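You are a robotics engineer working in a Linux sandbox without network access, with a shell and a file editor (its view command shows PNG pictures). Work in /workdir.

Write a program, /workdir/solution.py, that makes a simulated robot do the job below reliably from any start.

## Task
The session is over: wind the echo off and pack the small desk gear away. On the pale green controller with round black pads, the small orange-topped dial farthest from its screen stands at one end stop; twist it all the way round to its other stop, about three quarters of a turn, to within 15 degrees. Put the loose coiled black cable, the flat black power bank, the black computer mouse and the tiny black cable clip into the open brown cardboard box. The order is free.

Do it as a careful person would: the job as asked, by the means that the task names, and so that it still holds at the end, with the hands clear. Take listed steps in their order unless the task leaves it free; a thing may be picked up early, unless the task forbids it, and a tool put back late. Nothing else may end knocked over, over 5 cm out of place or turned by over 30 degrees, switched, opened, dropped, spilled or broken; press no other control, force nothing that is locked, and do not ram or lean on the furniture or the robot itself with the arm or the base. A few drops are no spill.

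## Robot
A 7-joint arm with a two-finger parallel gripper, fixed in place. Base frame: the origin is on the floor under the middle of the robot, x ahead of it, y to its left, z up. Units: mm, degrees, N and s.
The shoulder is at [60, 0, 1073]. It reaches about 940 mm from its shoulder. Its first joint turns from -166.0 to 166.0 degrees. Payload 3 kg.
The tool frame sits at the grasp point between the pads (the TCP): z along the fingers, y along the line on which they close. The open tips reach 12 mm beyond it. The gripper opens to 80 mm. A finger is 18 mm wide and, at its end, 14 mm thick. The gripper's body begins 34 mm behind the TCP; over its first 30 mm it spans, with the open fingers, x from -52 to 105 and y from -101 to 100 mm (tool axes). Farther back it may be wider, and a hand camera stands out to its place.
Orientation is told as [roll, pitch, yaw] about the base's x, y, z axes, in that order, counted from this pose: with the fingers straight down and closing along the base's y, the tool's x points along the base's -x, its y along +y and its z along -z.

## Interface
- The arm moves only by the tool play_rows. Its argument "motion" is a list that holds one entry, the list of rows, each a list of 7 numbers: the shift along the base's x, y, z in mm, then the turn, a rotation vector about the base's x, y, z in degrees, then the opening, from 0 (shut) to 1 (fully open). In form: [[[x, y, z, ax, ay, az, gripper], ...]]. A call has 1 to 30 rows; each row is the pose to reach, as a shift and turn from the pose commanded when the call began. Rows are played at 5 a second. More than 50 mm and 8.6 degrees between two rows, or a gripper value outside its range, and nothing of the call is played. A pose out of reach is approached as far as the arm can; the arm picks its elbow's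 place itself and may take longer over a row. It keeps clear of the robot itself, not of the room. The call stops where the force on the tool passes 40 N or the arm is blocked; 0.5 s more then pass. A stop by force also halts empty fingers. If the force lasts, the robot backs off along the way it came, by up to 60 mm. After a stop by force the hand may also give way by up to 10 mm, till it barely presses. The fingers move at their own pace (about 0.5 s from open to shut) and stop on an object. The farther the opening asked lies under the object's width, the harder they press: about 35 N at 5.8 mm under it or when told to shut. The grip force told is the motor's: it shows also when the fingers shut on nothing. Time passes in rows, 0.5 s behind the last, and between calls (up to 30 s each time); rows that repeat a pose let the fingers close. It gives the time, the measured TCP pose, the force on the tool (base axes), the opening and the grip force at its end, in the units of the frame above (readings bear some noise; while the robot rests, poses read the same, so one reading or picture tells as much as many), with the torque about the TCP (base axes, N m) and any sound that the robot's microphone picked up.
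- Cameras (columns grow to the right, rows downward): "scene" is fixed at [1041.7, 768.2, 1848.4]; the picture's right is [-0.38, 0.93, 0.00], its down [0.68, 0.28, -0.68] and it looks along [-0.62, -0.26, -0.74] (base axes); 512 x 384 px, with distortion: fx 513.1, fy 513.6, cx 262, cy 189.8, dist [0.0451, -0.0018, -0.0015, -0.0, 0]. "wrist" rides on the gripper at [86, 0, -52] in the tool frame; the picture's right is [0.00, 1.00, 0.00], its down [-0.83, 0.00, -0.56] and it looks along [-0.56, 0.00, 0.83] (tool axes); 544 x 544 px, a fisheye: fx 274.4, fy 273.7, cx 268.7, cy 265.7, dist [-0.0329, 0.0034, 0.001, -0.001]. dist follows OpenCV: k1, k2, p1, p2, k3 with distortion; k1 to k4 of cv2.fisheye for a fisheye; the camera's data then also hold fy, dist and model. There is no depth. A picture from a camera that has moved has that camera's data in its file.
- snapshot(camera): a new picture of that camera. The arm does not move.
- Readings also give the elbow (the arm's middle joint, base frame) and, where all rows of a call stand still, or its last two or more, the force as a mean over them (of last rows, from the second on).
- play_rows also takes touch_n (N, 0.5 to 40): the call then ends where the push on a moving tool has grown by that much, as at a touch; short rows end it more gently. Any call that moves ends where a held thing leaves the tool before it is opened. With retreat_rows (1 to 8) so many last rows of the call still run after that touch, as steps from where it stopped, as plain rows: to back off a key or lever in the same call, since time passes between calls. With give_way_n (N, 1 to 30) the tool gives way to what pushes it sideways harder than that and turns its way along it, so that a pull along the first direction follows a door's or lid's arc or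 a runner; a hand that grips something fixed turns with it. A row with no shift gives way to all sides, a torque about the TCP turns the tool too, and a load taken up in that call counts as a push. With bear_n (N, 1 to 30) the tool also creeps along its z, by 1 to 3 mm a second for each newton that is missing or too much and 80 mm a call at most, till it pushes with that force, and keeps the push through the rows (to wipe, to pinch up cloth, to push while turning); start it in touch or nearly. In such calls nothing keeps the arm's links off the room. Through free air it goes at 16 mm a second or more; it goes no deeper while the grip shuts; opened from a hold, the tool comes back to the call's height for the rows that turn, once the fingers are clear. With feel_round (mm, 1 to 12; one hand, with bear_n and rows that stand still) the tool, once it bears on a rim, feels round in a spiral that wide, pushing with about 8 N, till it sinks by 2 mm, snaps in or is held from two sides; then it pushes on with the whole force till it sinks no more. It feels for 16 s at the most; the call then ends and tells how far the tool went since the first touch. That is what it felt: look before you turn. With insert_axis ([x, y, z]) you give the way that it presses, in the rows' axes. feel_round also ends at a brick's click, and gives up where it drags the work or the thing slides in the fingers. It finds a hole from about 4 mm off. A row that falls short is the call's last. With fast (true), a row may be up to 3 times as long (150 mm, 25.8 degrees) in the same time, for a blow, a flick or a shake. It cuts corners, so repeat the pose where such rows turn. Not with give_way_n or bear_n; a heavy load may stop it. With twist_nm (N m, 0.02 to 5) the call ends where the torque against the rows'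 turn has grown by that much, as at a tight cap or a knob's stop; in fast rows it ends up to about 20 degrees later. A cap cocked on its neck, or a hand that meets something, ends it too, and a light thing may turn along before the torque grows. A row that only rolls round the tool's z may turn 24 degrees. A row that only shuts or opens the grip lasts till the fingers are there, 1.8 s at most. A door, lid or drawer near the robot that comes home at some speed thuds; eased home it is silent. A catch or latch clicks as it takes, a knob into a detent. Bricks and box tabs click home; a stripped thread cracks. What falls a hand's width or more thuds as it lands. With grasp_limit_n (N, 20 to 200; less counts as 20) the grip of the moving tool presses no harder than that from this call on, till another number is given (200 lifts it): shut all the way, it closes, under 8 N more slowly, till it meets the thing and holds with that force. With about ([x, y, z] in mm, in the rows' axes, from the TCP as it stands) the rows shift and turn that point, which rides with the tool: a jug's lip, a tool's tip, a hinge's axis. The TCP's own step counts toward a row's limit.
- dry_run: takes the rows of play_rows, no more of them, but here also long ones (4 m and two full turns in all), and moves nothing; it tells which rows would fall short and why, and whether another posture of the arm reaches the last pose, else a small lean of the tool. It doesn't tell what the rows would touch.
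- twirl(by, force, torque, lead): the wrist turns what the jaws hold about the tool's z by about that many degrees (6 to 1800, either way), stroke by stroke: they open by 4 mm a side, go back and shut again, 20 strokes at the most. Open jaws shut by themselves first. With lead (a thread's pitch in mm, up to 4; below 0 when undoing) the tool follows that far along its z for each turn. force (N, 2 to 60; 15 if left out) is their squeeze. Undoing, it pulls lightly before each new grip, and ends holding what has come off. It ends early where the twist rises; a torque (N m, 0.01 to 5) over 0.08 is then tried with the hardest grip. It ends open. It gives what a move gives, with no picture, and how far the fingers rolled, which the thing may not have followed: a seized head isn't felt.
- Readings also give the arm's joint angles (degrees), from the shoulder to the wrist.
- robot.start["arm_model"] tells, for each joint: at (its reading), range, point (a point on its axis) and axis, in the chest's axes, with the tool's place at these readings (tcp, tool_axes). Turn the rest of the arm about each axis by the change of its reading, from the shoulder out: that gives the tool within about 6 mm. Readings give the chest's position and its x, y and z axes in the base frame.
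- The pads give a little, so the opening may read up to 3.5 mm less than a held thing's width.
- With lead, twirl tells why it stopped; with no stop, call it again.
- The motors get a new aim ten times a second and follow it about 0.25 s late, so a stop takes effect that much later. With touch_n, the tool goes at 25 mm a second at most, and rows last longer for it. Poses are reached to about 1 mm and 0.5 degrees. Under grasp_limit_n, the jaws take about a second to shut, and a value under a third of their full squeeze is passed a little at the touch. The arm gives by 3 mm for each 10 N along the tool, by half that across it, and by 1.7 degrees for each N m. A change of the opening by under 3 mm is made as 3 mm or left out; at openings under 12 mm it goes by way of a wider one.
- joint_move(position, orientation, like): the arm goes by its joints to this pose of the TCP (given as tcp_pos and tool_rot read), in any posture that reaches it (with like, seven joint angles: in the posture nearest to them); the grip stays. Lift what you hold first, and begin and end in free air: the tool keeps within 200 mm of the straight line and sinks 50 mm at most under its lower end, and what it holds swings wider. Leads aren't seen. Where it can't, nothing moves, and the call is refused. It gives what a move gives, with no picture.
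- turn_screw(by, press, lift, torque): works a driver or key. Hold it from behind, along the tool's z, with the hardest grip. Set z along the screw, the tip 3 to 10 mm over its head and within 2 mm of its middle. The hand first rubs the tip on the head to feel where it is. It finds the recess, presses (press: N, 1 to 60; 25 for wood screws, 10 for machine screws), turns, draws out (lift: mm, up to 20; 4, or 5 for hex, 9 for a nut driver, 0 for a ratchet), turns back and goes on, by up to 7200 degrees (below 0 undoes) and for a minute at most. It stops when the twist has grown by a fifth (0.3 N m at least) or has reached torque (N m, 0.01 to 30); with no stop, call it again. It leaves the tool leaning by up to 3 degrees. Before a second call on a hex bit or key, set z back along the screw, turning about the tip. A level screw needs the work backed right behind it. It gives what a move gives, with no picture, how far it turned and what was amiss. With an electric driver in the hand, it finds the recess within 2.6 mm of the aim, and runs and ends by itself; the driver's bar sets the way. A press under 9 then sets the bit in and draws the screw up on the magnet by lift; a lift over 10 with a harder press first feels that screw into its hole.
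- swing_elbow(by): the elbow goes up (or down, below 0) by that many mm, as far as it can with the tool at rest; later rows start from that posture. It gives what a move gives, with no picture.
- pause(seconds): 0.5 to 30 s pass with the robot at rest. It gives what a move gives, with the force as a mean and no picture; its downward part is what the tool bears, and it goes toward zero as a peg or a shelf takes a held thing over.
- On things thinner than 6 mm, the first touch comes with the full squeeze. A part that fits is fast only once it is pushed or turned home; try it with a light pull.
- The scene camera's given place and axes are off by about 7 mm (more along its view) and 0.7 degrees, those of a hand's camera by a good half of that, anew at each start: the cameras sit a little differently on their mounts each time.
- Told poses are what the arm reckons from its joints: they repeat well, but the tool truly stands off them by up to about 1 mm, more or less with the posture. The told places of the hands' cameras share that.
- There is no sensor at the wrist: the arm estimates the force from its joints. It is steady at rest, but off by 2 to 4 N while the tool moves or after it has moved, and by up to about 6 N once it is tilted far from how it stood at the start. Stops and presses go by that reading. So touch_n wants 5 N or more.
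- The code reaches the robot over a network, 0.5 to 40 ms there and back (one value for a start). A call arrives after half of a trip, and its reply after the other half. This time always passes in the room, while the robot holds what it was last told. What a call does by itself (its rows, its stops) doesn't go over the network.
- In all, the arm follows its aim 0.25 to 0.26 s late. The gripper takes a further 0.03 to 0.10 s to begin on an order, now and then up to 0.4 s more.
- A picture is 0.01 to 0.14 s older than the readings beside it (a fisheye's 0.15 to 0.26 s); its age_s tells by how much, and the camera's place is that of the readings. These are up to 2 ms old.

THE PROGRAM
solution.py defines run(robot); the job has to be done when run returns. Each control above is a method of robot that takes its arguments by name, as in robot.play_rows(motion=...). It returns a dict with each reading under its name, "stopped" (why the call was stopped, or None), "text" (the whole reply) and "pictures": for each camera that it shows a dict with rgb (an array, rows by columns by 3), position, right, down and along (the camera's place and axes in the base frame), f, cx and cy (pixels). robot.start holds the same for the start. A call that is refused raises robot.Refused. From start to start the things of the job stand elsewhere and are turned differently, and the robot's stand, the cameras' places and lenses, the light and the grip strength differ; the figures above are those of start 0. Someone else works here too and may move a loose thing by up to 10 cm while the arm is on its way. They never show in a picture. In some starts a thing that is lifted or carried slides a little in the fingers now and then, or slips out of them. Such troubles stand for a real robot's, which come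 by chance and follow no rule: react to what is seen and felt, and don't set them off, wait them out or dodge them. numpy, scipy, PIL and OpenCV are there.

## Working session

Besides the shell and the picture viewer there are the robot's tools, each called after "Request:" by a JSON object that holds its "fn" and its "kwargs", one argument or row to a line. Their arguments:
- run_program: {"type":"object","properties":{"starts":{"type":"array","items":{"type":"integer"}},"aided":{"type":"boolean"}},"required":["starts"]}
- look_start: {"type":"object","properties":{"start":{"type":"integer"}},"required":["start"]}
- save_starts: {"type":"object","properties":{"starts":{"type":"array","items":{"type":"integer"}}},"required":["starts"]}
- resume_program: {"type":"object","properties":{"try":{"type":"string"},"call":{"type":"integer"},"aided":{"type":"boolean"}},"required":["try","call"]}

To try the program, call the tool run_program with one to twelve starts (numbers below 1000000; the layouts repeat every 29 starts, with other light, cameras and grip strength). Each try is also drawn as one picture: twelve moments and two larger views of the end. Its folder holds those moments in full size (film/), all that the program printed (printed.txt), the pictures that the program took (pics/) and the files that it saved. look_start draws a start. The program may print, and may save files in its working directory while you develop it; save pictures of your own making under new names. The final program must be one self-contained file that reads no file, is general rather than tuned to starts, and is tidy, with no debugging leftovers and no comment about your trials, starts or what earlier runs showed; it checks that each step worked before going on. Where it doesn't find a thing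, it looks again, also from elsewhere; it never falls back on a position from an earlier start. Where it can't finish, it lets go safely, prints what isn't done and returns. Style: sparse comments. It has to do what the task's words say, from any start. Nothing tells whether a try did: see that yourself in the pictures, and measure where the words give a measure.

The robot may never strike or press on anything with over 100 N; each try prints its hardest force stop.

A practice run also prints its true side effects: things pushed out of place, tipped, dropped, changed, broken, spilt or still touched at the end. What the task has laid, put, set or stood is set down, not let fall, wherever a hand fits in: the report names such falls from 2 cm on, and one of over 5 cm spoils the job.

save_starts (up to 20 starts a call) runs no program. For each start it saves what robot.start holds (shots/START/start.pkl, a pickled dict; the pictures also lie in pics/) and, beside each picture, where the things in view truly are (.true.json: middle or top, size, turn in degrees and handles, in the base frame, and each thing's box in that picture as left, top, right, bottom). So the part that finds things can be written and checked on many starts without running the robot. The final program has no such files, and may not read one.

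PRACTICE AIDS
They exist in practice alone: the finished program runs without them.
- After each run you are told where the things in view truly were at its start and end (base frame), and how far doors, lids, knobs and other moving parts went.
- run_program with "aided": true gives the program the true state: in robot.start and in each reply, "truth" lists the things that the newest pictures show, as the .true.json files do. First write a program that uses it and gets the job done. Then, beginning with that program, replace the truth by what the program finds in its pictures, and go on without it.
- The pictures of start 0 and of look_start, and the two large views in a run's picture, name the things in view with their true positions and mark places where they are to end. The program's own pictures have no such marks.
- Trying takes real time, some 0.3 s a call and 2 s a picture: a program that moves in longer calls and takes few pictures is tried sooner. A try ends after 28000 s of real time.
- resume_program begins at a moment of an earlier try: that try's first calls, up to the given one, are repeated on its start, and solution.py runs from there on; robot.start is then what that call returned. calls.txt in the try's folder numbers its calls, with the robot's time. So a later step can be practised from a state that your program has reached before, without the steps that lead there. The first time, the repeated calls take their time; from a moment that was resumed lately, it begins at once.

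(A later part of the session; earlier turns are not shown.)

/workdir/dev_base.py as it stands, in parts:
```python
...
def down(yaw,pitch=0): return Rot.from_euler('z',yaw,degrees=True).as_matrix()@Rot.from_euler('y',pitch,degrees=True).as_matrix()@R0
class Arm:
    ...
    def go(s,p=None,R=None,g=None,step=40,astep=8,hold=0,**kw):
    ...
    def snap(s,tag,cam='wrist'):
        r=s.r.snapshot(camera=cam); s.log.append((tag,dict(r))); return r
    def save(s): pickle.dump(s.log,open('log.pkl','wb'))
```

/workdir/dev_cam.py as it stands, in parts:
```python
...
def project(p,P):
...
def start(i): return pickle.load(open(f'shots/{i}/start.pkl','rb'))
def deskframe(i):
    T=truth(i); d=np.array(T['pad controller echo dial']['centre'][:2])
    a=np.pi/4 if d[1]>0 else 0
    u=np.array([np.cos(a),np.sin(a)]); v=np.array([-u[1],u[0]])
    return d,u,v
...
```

View /workdir/v/e0.png

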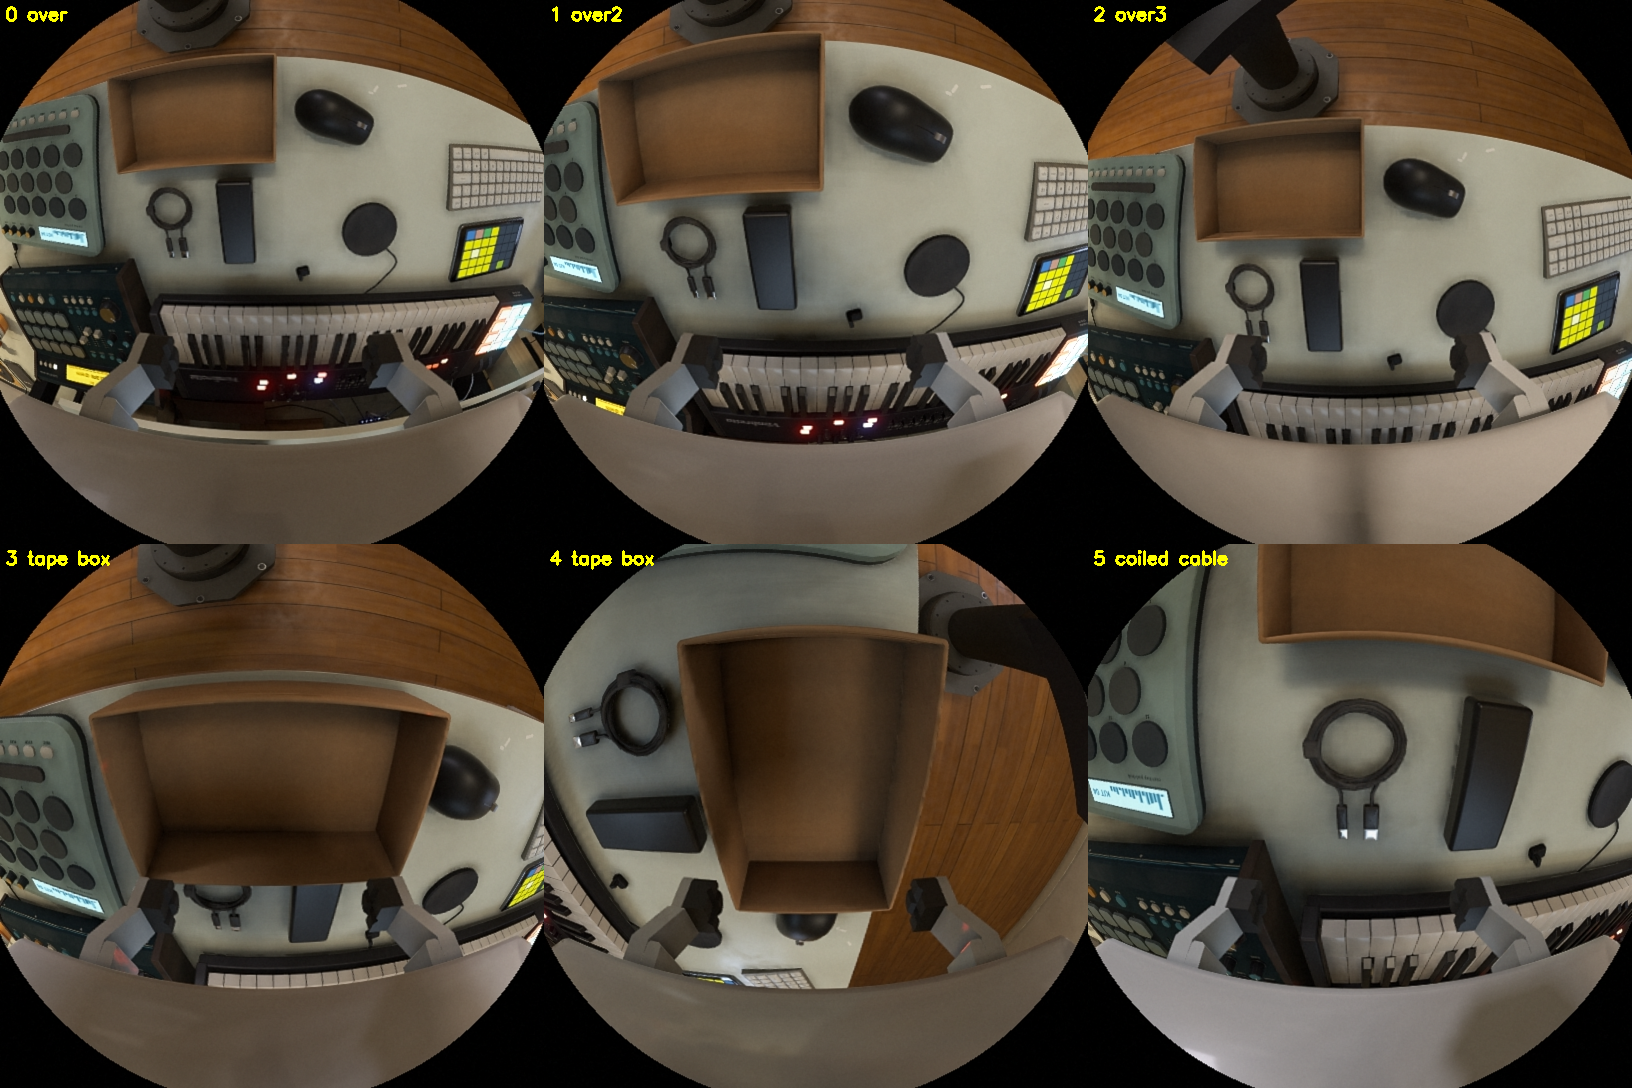

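View /workdir/v/e1.png

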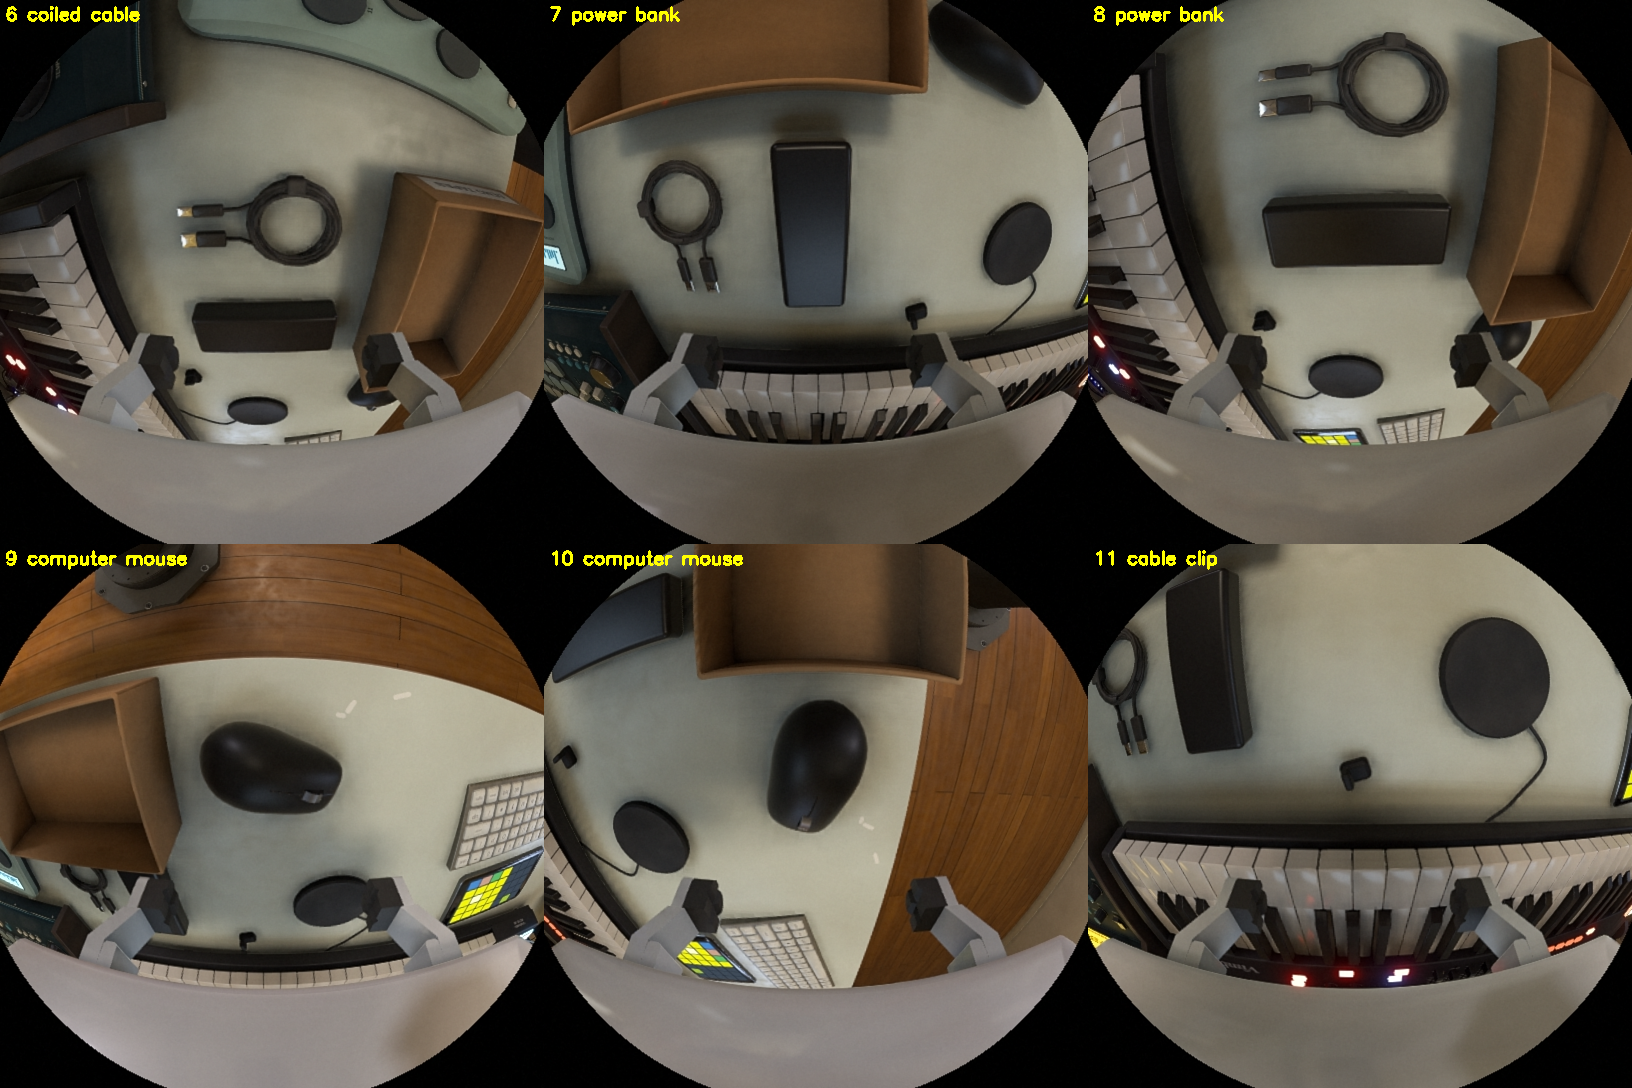

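View /workdir/v/e2.png

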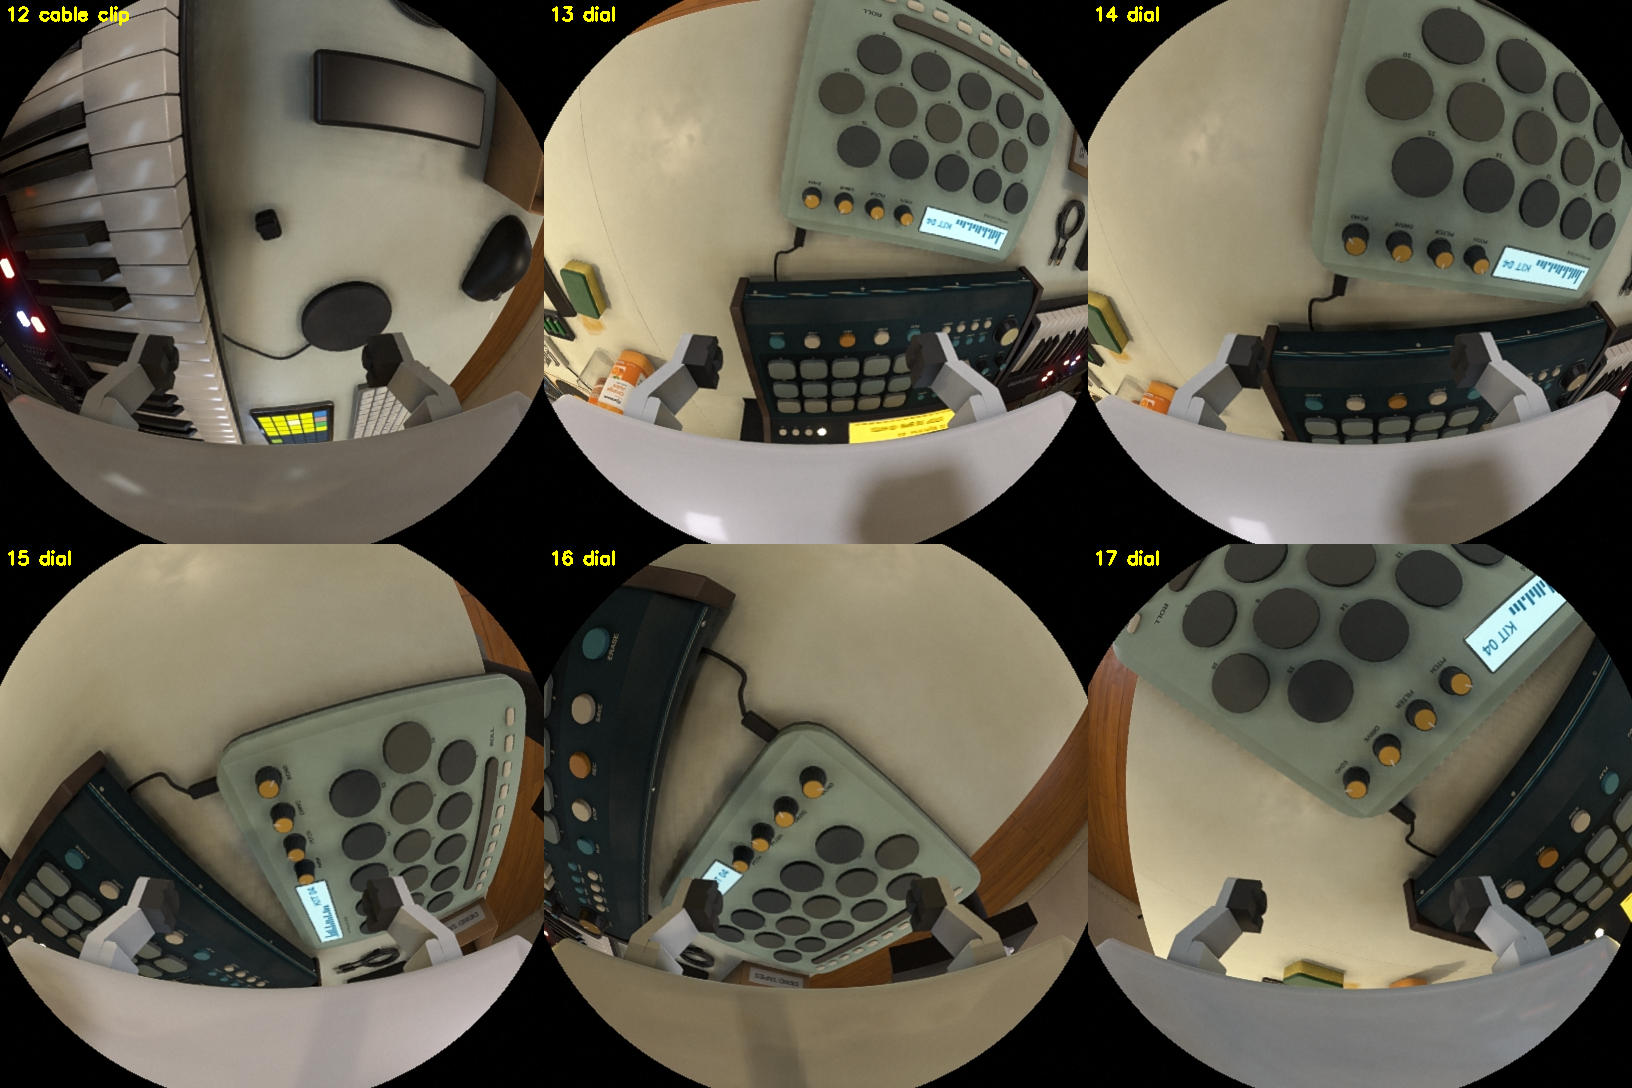

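```bash
cd /workdir; python3 - <<'E'
import pickle,cv2,numpy as np
L=pickle.load(open('runs/003_start1/log.pkl','rb'))
def crop(k,x,y,r,s=500,gam=0.6):
    im=L[k][1]['pictures']['wrist']['rgb'][y-r:y+r,x-r:x+r,::-1]
    im=(255*(im/255.)**gam).astype('u1')
    return cv2.resize(im,(s,s),interpolation=cv2.INTER_CUBIC)
a=[crop(11,268,228,35),crop(12,268,224,35),crop(8,176,320,25),crop(18,290,300,70),crop(19,270,330,110),crop(21,270,340,90)]
cv2.imwrite('v/z.png',np.vstack([np.hstack(a[:3]),np.hstack(a[3:])]))
E
```

```text
(no output)
```

View /workdir/v/z.png

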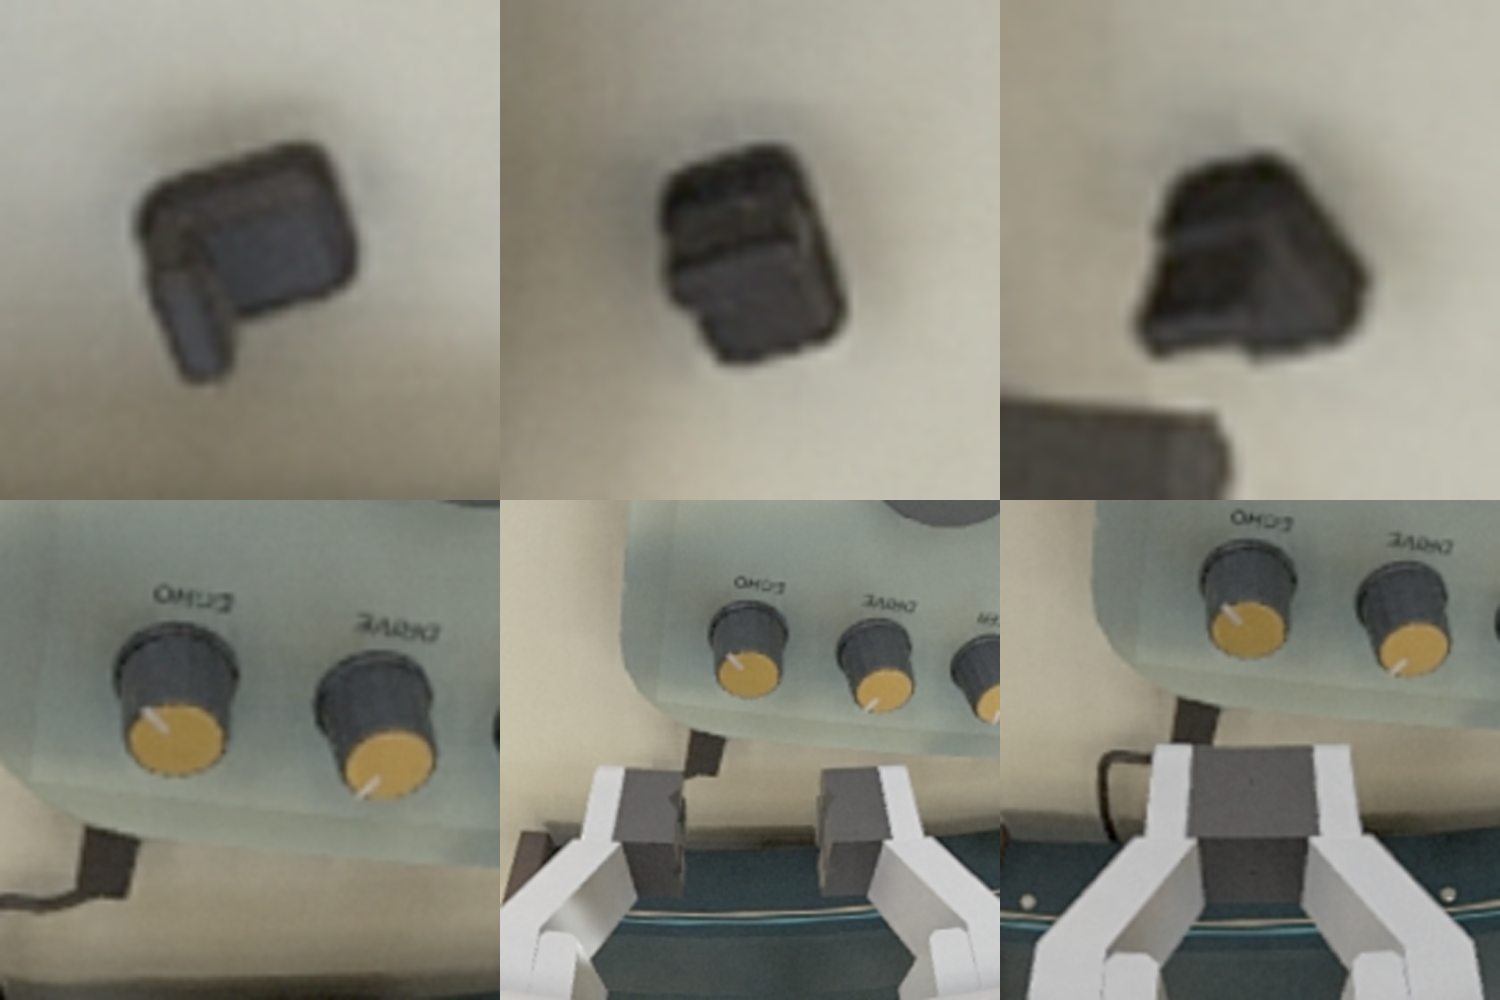

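View /workdir/runs/003_start1/film.png

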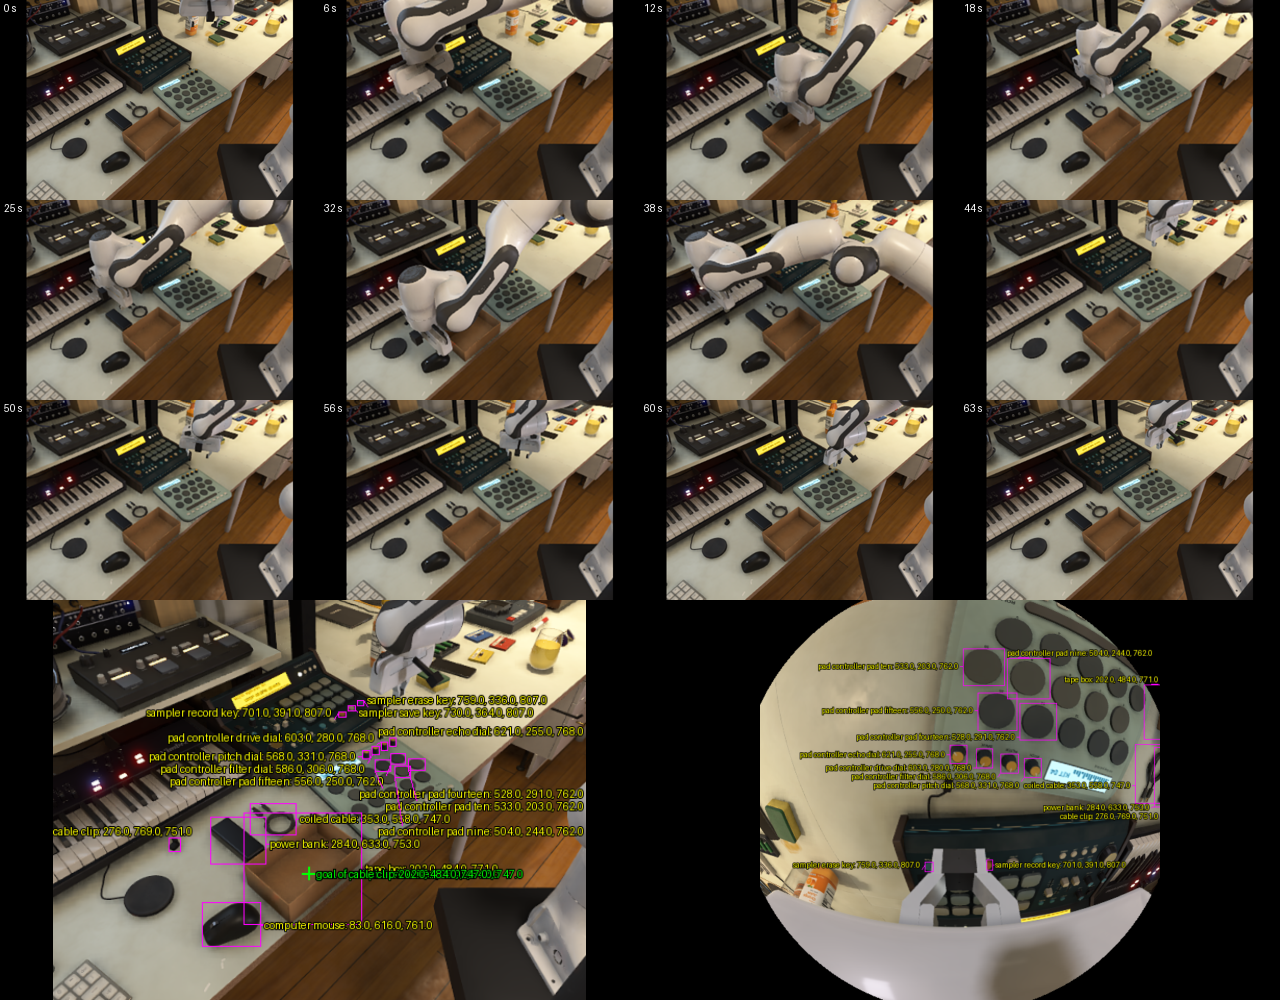

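```bash
cd /workdir; cat > dev_e2.py <<'E'
def run(robot):
    a=Arm(robot)
    T={t['name']:t for t in robot.start['truth']}
    d=np.array(T['pad controller echo dial']['centre'],float)
    ang=45 if d[1]>0 else 0
    u=np.array([np.cos(np.radians(ang)),np.sin(np.radians(ang)),0]); v=np.array([-u[1],u[0],0]); Z=np.array([0,0,1.])
    o=d*[1,1,0]
    a.yaw=0
    def to(p,yaw,pitch=0):
        while abs(yaw-a.yaw)>150:
            a.yaw+=np.sign(yaw-a.yaw)*120; a.go(a.p,down(a.yaw))
        a.yaw=yaw; a.go(p,down(yaw,pitch),hold=3)
    c=o-60*u+90*v+762*Z
    for yaw,pitch,dist,off in ((0,0,190,30),(0,30,160,30),(0,-25,160,30),(-70,0,130,30),(90,0,130,30),(180,0,130,30),(180,25,150,30),(90,25,150,30)):
        R=down(ang+yaw-20,pitch)
        to(c-R@[off,0,dist],ang+yaw-20,pitch); a.snap('ctl')
    a.go(a.p+50*Z,down(a.yaw))
    for n in ['coiled cable','cable clip','power bank','computer mouse','tape box']:
        c=np.array(T[n]['centre'])*[1,1,0]
        az=np.degrees(np.arctan2(c[1],c[0]-60))
        ys=[-90,-45,0,45,90,135,180]
        if a.yaw-az>45: ys=ys[::-1]
        for y in ys:
            R=down(az+y)
            for off in ((-70,50) if n!='tape box' else (86,)):
                p=c-R@[off,0,0]+(855 if n!='tape box' else 900)*Z
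                if np.hypot(p[0]-60,p[1])>795: continue
                to(p,az+y); a.snap(n)
    to(o-100*u+750*v+850*Z,ang+90)
    for g in (1,0.75,0.5,0.25,0):
        a.go(g=g,hold=4); a.snap('fing')
    a.go(g=1,hold=3)
    for k,(uu,vv) in enumerate(((60,600),(60,400),(20,100),(20,-100))):
        for yaw in (90,0):
            to(o+uu*u+vv*v+920*Z,ang+yaw); a.snap('env')
    sc=robot.start['pictures']['scene']; print(sc['position'])
    p=o-150*u+500*v+1000*Z
    for yaw in (0,45,90,135,180):
        to(p,ang+yaw); a.snap('hand','scene')
    a.save()
E
cat dev_base.py dev_e2.py > solution.py
```

```text
(no output)
```

Request:
{"fn": "run_program", "kwargs": {
  "starts": [9],
  "aided": true
}}

```text
start 9: the program ran to its end; ended at 216 s after 178 calls; force stops 0; side effects: none; picture: runs/004_start9/film.png
truly, at the start (base frame, mm): pad controller echo dial middle [586.0, 290.0, 768.0], turned to 270.0 degrees (shut 0.0, open 270.0); coiled cable middle [311.0, 601.0, 747.0], turned 105.0 degrees; tape box middle [166.0, 520.0, 771.0], turned -45.0 degrees; power bank middle [251.0, 715.0, 753.0], turned 129.0 degrees; computer mouse middle [54.0, 696.0, 761.0], turned 81.0 degrees; cable clip middle [371.0, 655.0, 751.0], turned -58.0 degrees; pad controller pad seven middle [412.0, 361.0, 762.0], slid to -0.0 (shut 0.0, open 2.0); pad controller pad eight middle [440.0, 320.0, 762.0], slid to -0.0 (shut 0.0, open 2.0); pad controller pad thirteen middle [464.0, 367.0, 762.0], slid to -0.0 (shut 0.0, open 2.0); pad controller pad three middle [388.0, 314.0, 762.0], slid to -0.0 (shut 0.0, open 2.0); pad controller pad twelve middle [435.0, 408.0, 762.0], slid to -0.0 (shut 0.0, open 2.0); pad controller pad six middle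 [383.0, 402.0, 762.0], slid to -0.0 (shut 0.0, open 2.0); pad controller pad two middle [360.0, 355.0, 762.0], slid to -0.0 (shut 0.0, open 2.0); pad controller pad fourteen middle [492.0, 326.0, 762.0], slid to -0.0 (shut 0.0, open 2.0); pad controller middle [443.0, 338.0, 750.0], turned -55.0 degrees; pad controller pad four middle [417.0, 273.0, 762.0], slid to -0.0 (shut 0.0, open 2.0)
truly, at the end (base frame, mm): pad controller echo dial middle [586.0, 290.0, 768.0], turned to 270.0 degrees (shut 0.0, open 270.0); coiled cable middle [311.0, 601.0, 747.0], turned 105.0 degrees; tape box middle [166.0, 520.0, 771.0], turned -45.0 degrees; power bank middle [251.0, 715.0, 753.0], turned 129.0 degrees; computer mouse middle [54.0, 696.0, 761.0], turned 81.0 degrees; cable clip middle [371.0, 655.0, 751.0], turned -58.0 degrees; computer mouse scroll wheel middle [27.0, 698.0, 767.0], turned to -0.0 degrees (shut 0.0, open 360.0); pad controller rec key middle [275.0, 363.0, 762.0], slid to -0.0 (shut 0.0, open 2.0); pad controller pad one middle [331.0, 396.0, 762.0], slid to -0.0 (shut 0.0, open 2.0); pad controller stop key middle [290.0, 342.0, 762.0], slid to -0.0 (shut 0.0, open 2.0); pad controller play key middle [305.0, 321.0, 762.0], slid to -0.0 (shut 0.0, open 2.0); pad controller pad six middle [383.0, 402.0, 762.0], slid to -0.0 (shut 0.0, open 2.0); pad controller pad eleven middle [406.0, 449.0, 762.0], slid to -0.0 (shut 0.0, open 2.0); pad controller pad two middle [360.0, 355.0, 762.0], slid to -0.0 (shut 0.0, open 2.0); charging pad middle [115.0, 822.0, 745.0], turned -45.0 degrees; pad controller undo key middle [319.0, 299.0, 762.0], slid to -0.0 (shut 0.0, open 2.0)
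truly, parts that move: pad controller echo dial turns from 0 (shut) to 270 (open) degrees: 270 at the start, 270 to 270 on the way, 270 at the end; pad controller pad seven slides from 0 (shut) to 2 (open) mm: -0 at the start, -0 to -0 on the way, -0 at the end; pad controller pad eight slides from 0 (shut) to 2 (open) mm: -0 at the start, -0 to -0 on the way, -0 at the end; pad controller pad thirteen slides from 0 (shut) to 2 (open) mm: -0 at the start, -0 to -0 on the way, -0 at the end; pad controller pad three slides from 0 (shut) to 2 (open) mm: -0 at the start, -0 to -0 on the way, -0 at the end; pad controller pad twelve slides from 0 (shut) to 2 (open) mm: -0 at the start, -0 to -0 on the way, -0 at the end; pad controller pad six slides from 0 (shut) to 2 (open) mm: -0 at the start, -0 to -0 on the way, -0 at the end; pad controller pad two slides from 0 (shut) to 2 (open) mm: -0 at the start, -0 to -0 on the way, -0 at the end
749.3, 849.9] [0.1, 0.2, 135.0] F [0.6, -0.5, 0.6] [0.02, 0.02, -0.02] w 80.0 0.2 None [] [73.8, 58.1, 33.6, 70.0, -32.4, 61.3, -24.8] t 175.2
go [204.2 756.7 920. ] -> [204.4, 756.7, 919.9] [0.1, 0.2, 135.0] F [0.8, -1.3, 0.2] [0.21, 0.17, 0.01] w 80.0 0.0 None [] [60.3, 56.1, 32.8, 61.4, -28.7, 70.0, -44.2] t 177.5
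go [204.2 756.7 920. ] -> [204.6, 756.5, 920.1] [0.1, 0.0, 45.2] F [0.1, -0.4, -0.1] [0.05, -0.04, 0.02] w 80.0 0.1 None [] [67.8, 52.6, 18.8, 62.5, -16.0, 67.2, 40.7] t 181.1
go [345.6 615.3 920. ] -> [345.8, 615.6, 919.7] [-0.2, -0.1, 135.1] F [-0.2, -1.3, 0.1] [0.15, 0.09, -0.07] w 80.0 0.1 None [] [34.8, 37.8, 36.2, 95.2, -26.1, 55.4, -54.7] t 184.7
go [345.6 615.3 920. ] -> [345.9, 615.2, 920.1] [0.1, -0.2, 44.9] F [-0.3, -1.6, -0.3] [0.18, -0.01, -0.01] w 80.0 0.0 None [] [47.5, 33.5, 20.5, 96.0, -14.0, 52.9, 28.5] t 188.2
go [529.4 374.9 920. ] -> [529.0, 375.0, 920.4] [-0.1, 0.1, 135.1] F [-0.2, -0.6, 0.0] [0.06, 0.02, 0.02] w 80.0 0.1 None [] [7.8, 23.1, 32.4, 115.2, -17.1, 46.1, -85.1] t 191.8
go [529.4 374.9 920. ] -> [528.8, 374.8, 919.6] [-0.1, -0.1, 45.0] F [0.6, -1.5, -0.9] [0.15, 0.11, -0.03] w 80.0 0.0 None [] [21.3, 20.7, 18.1, 115.7, -9.1, 44.9, -0.2] t 195.4
go [670.9 233.4 920. ] -> [670.8, 233.5, 920.1] [0.0, 0.2, 134.9] F [-0.6, -0.4, 0.6] [0.12, 0.13, -0.02] w 80.0 0.1 None [] [-3.1, 30.7, 27.1, 102.3, -17.7, 51.0, -103.0] t 198.9
go [670.9 233.4 920. ] -> [671.1, 233.5, 920.0] [0.2, -0.2, 45.2] F [-0.2, 1.3, 0.8] [-0.04, -0.13, -0.12] w 80.0 0.1 None [] [10.0, 28.4, 12.1, 102.7, -7.2, 49.6, -19.9] t 202.5
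[3.000e-01 8.650e+02 1.649e+03]
go [ 126.4  537.5 1000. ] -> [126.5, 537.3, 999.9] [-0.1, 0.0, 45.1] F [-0.1, -1.1, 0.1] [0.28, 0.08, 0.0] w 80.0 0.0 None [] [42.5, 4.9, 40.9, 125.1, -4.2, 51.4, 40.8] t 206.9
go [ 126.4  537.5 1000. ] -> [126.3, 537.8, 999.9] [-0.1, 0.1, 90.2] F [0.4, -0.4, 0.7] [0.13, 0.12, -0.02] w 80.0 0.0 None [] [40.2, 5.2, 43.3, 124.9, -4.7, 51.5, -3.8] t 209.2
go [ 126.4  537.5 1000. ] -> [126.1, 537.9, 1000.0] [-0.1, 0.3, 135.0] F [-0.7, -0.5, 0.4] [0.2, -0.02, -0.11] w 80.0 0.1 None [] [37.7, 5.4, 45.9, 124.9, -5.3, 51.6, -48.2] t 211.6
go [ 126.4  537.5 1000. ] -> [126.1, 538.1, 1000.2] [0.3, -0.1, 180.0] F [0.5, -1.1, 0.6] [0.12, 0.01, 0.03] w 80.0 0.1 None [] [34.9, 5.9, 48.7, 124.7, -5.6, 51.9, -93.0] t 214.0
go [ 126.4  537.5 1000. ] -> [126.0, 537.6, 1000.0] [-0.1, -0.1, -134.9] F [1.0, 0.3, 1.2] [-0.07, 0.06, 0.0] w 80.0 0.0 None [] [31.7, 6.0, 52.0, 125.0, -5.9, 51.5, -138.0] t 216.3
```

```bash
cd /workdir; python3 - <<'E'
from dev_cam import *
L=pickle.load(open('runs/004_start9/log.pkl','rb'))
T={}
for tag,r in L:
    for t in r['truth']: T[t['name']]=t
c=T['pad controller']; print(c)
a=np.radians(c['yaw']); R=np.array([[np.cos(a),-np.sin(a)],[np.sin(a),np.cos(a)]])
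for n,t in T.items():
    if 'controller' in n and ('dial' in n or n.split()[-2]=='pad'): print(n[15:],np.round((np.array(t['centre'][:2])-c['centre'][:2])@R,1),end='; ')
d,u,v=deskframe(9)
print()
for n,t in T.items():
    if 'controller' not in n:
        q=np.array(t['centre'][:2])-d
        print(n,int(q@u),int(q@v),t['centre'][2],t.get('size',''),t.get('foot_top_z',''),t.get('handles',[[0,0,'']])[0][2],end='; ')
ims=[r['pictures']['scene']['rgb'][...,::-1] for tag,r in L if tag=='hand']
p=[r for tag,r in L if tag=='hand'][0]
print(project(p['pictures']['scene'],p['tcp_pos']))
ims=[cv2.resize(i[40:300,300:512],None,fx=2.4,fy=2.4,interpolation=cv2.INTER_CUBIC) for i in ims]
cv2.imwrite('v/z.png',np.hstack([ims[0],ims[2],ims[4]]))
E
```

```text
{'name': 'pad controller', 'centre': [443.0, 338.0, 750.0], 'size': [304.0, 304.0, 20.0], 'yaw': -55.0, 'tilt': 0, 'foot_top_z': [740.0, 760.0]}
echo dial [121.3  89.6]; filter dial [58.9 89.4]; pitch dial [28.1 89. ]; pad fourteen [37.9 33.3]; drive dial [89.7 89.8]; pad fifteen [88.2 33.5]; pad nine [ 63.2 -12.5]; pad thirteen [-11.7  33.8]; pad eight [ 13.  -12.8]; pad ten [113.5 -12.3];  [0. 0.]; pad four [ 38.3 -58.6]; pad three [-11.9 -58.8]; pad five [ 88.6 -58.3]; pad seven [-36.6 -12.2]; pad twelve [-61.9  33.6]; pad six [-86.8 -12.4]; pad eleven [-112.1   33.4]; pad two [-61.5 -58.2]; pad one [-111.8  -58.5]; 
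coiled cable 25 414 747.0 [112.0, 69.0, 14.0] [740.0, 754.0] ; tape box -134 459 771.0 [200.0, 130.0, 62.0] [740.0, 802.0] ; power bank 63 537 753.0 [50.0, 130.0, 26.0] [740.0, 766.0] ; computer mouse -89 663 761.0 [62.0, 106.0, 43.0] [740.0, 783.0] ; cable clip 106 410 751.0 [22.0, 16.0, 23.0] [740.0, 763.0] ; sampler record key 152 39 807.0   809.0; sampler stop key 150 79 807.0   809.0; sampler save key 154 0 807.0   809.0; sampler play key 149 120 807.0   809.0; midi keyboard high g key 211 451 794.0   802.0; midi keyboard high a key 210 428 794.0   802.0; midi keyboard high f key 217 476 794.0   802.0; midi keyboard high b key 217 403 794.0   802.0; midi keyboard high e key 217 497 794.0   802.0; midi keyboard high d key 205 522 794.0   802.0; midi keyboard top c key 226 381 795.0   802.0; midi keyboard high c key 218 548 794.0   802.0; midi keyboard high g sharp key 260 440 800.0   812.0; midi keyboard high f sharp key 260 465 800.0   812.0; sampler tempo wheel 160 273 814.0   816.0; sampler record gain knob 222 292 823.0   824.0; sampler bar key 144 231 806.0   807.0; midi keyboard high a sharp key 260 415 800.0   812.0; sampler volume knob 223 255 823.0   824.0; midi keyboard middle b key 217 568 794.0   802.0; sampler step key 145 209 806.0   807.0; midi keyboard middle a key 211 593 794.0   802.0; sampler loop key 171 231 808.0   810.0; computer mouse scroll wheel -106 683 767.0   ; sampler song key 171 210 808.0   810.0; charging pad 43 709 745.0 [92.0, 92.0, 11.0] [740.0, 751.0] ; midi keyboard middle g key 210 616 794.0   802.0; midi keyboard high d sharp key 260 509 800.0   812.0; midi keyboard middle f key 217 642 794.0   802.0; midi keyboard middle e key 217 661 794.0   802.0; midi keyboard middle d key 206 687 794.0   802.0; midi keyboard high c sharp key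 260 535 800.0   812.0; computer keyboard right key -103 844 747.0   748.0; computer keyboard up key -82 847 748.0   750.0; computer keyboard down key -107 865 747.0   748.0; computer keyboard slash key -86 869 748.0   750.0; computer keyboard enter key -63 862 750.0   751.0; computer keyboard close bracket key -41 857 751.0   753.0; computer keyboard left key -111 886 747.0   748.0; computer keyboard full stop key -90 890 748.0   750.0; computer keyboard delete key -20 860 753.0   754.0; computer keyboard open bracket key -45 878 751.0   753.0; computer keyboard semicolon key -70 894 750.0   751.0; computer keyboard minus key -24 881 753.0   754.0; computer keyboard p key -48 898 751.0   753.0; sampler undo key 147 165 806.0   807.0; sampler erase key 155 -39 807.0   809.0; sampler pad five 205 -38 812.0   815.0; sampler pad four 203 1 812.0   815.0; Traceback (most recent call last):
  File "<stdin>", line 18, in <module>
KeyError: 'tcp_pos'
```

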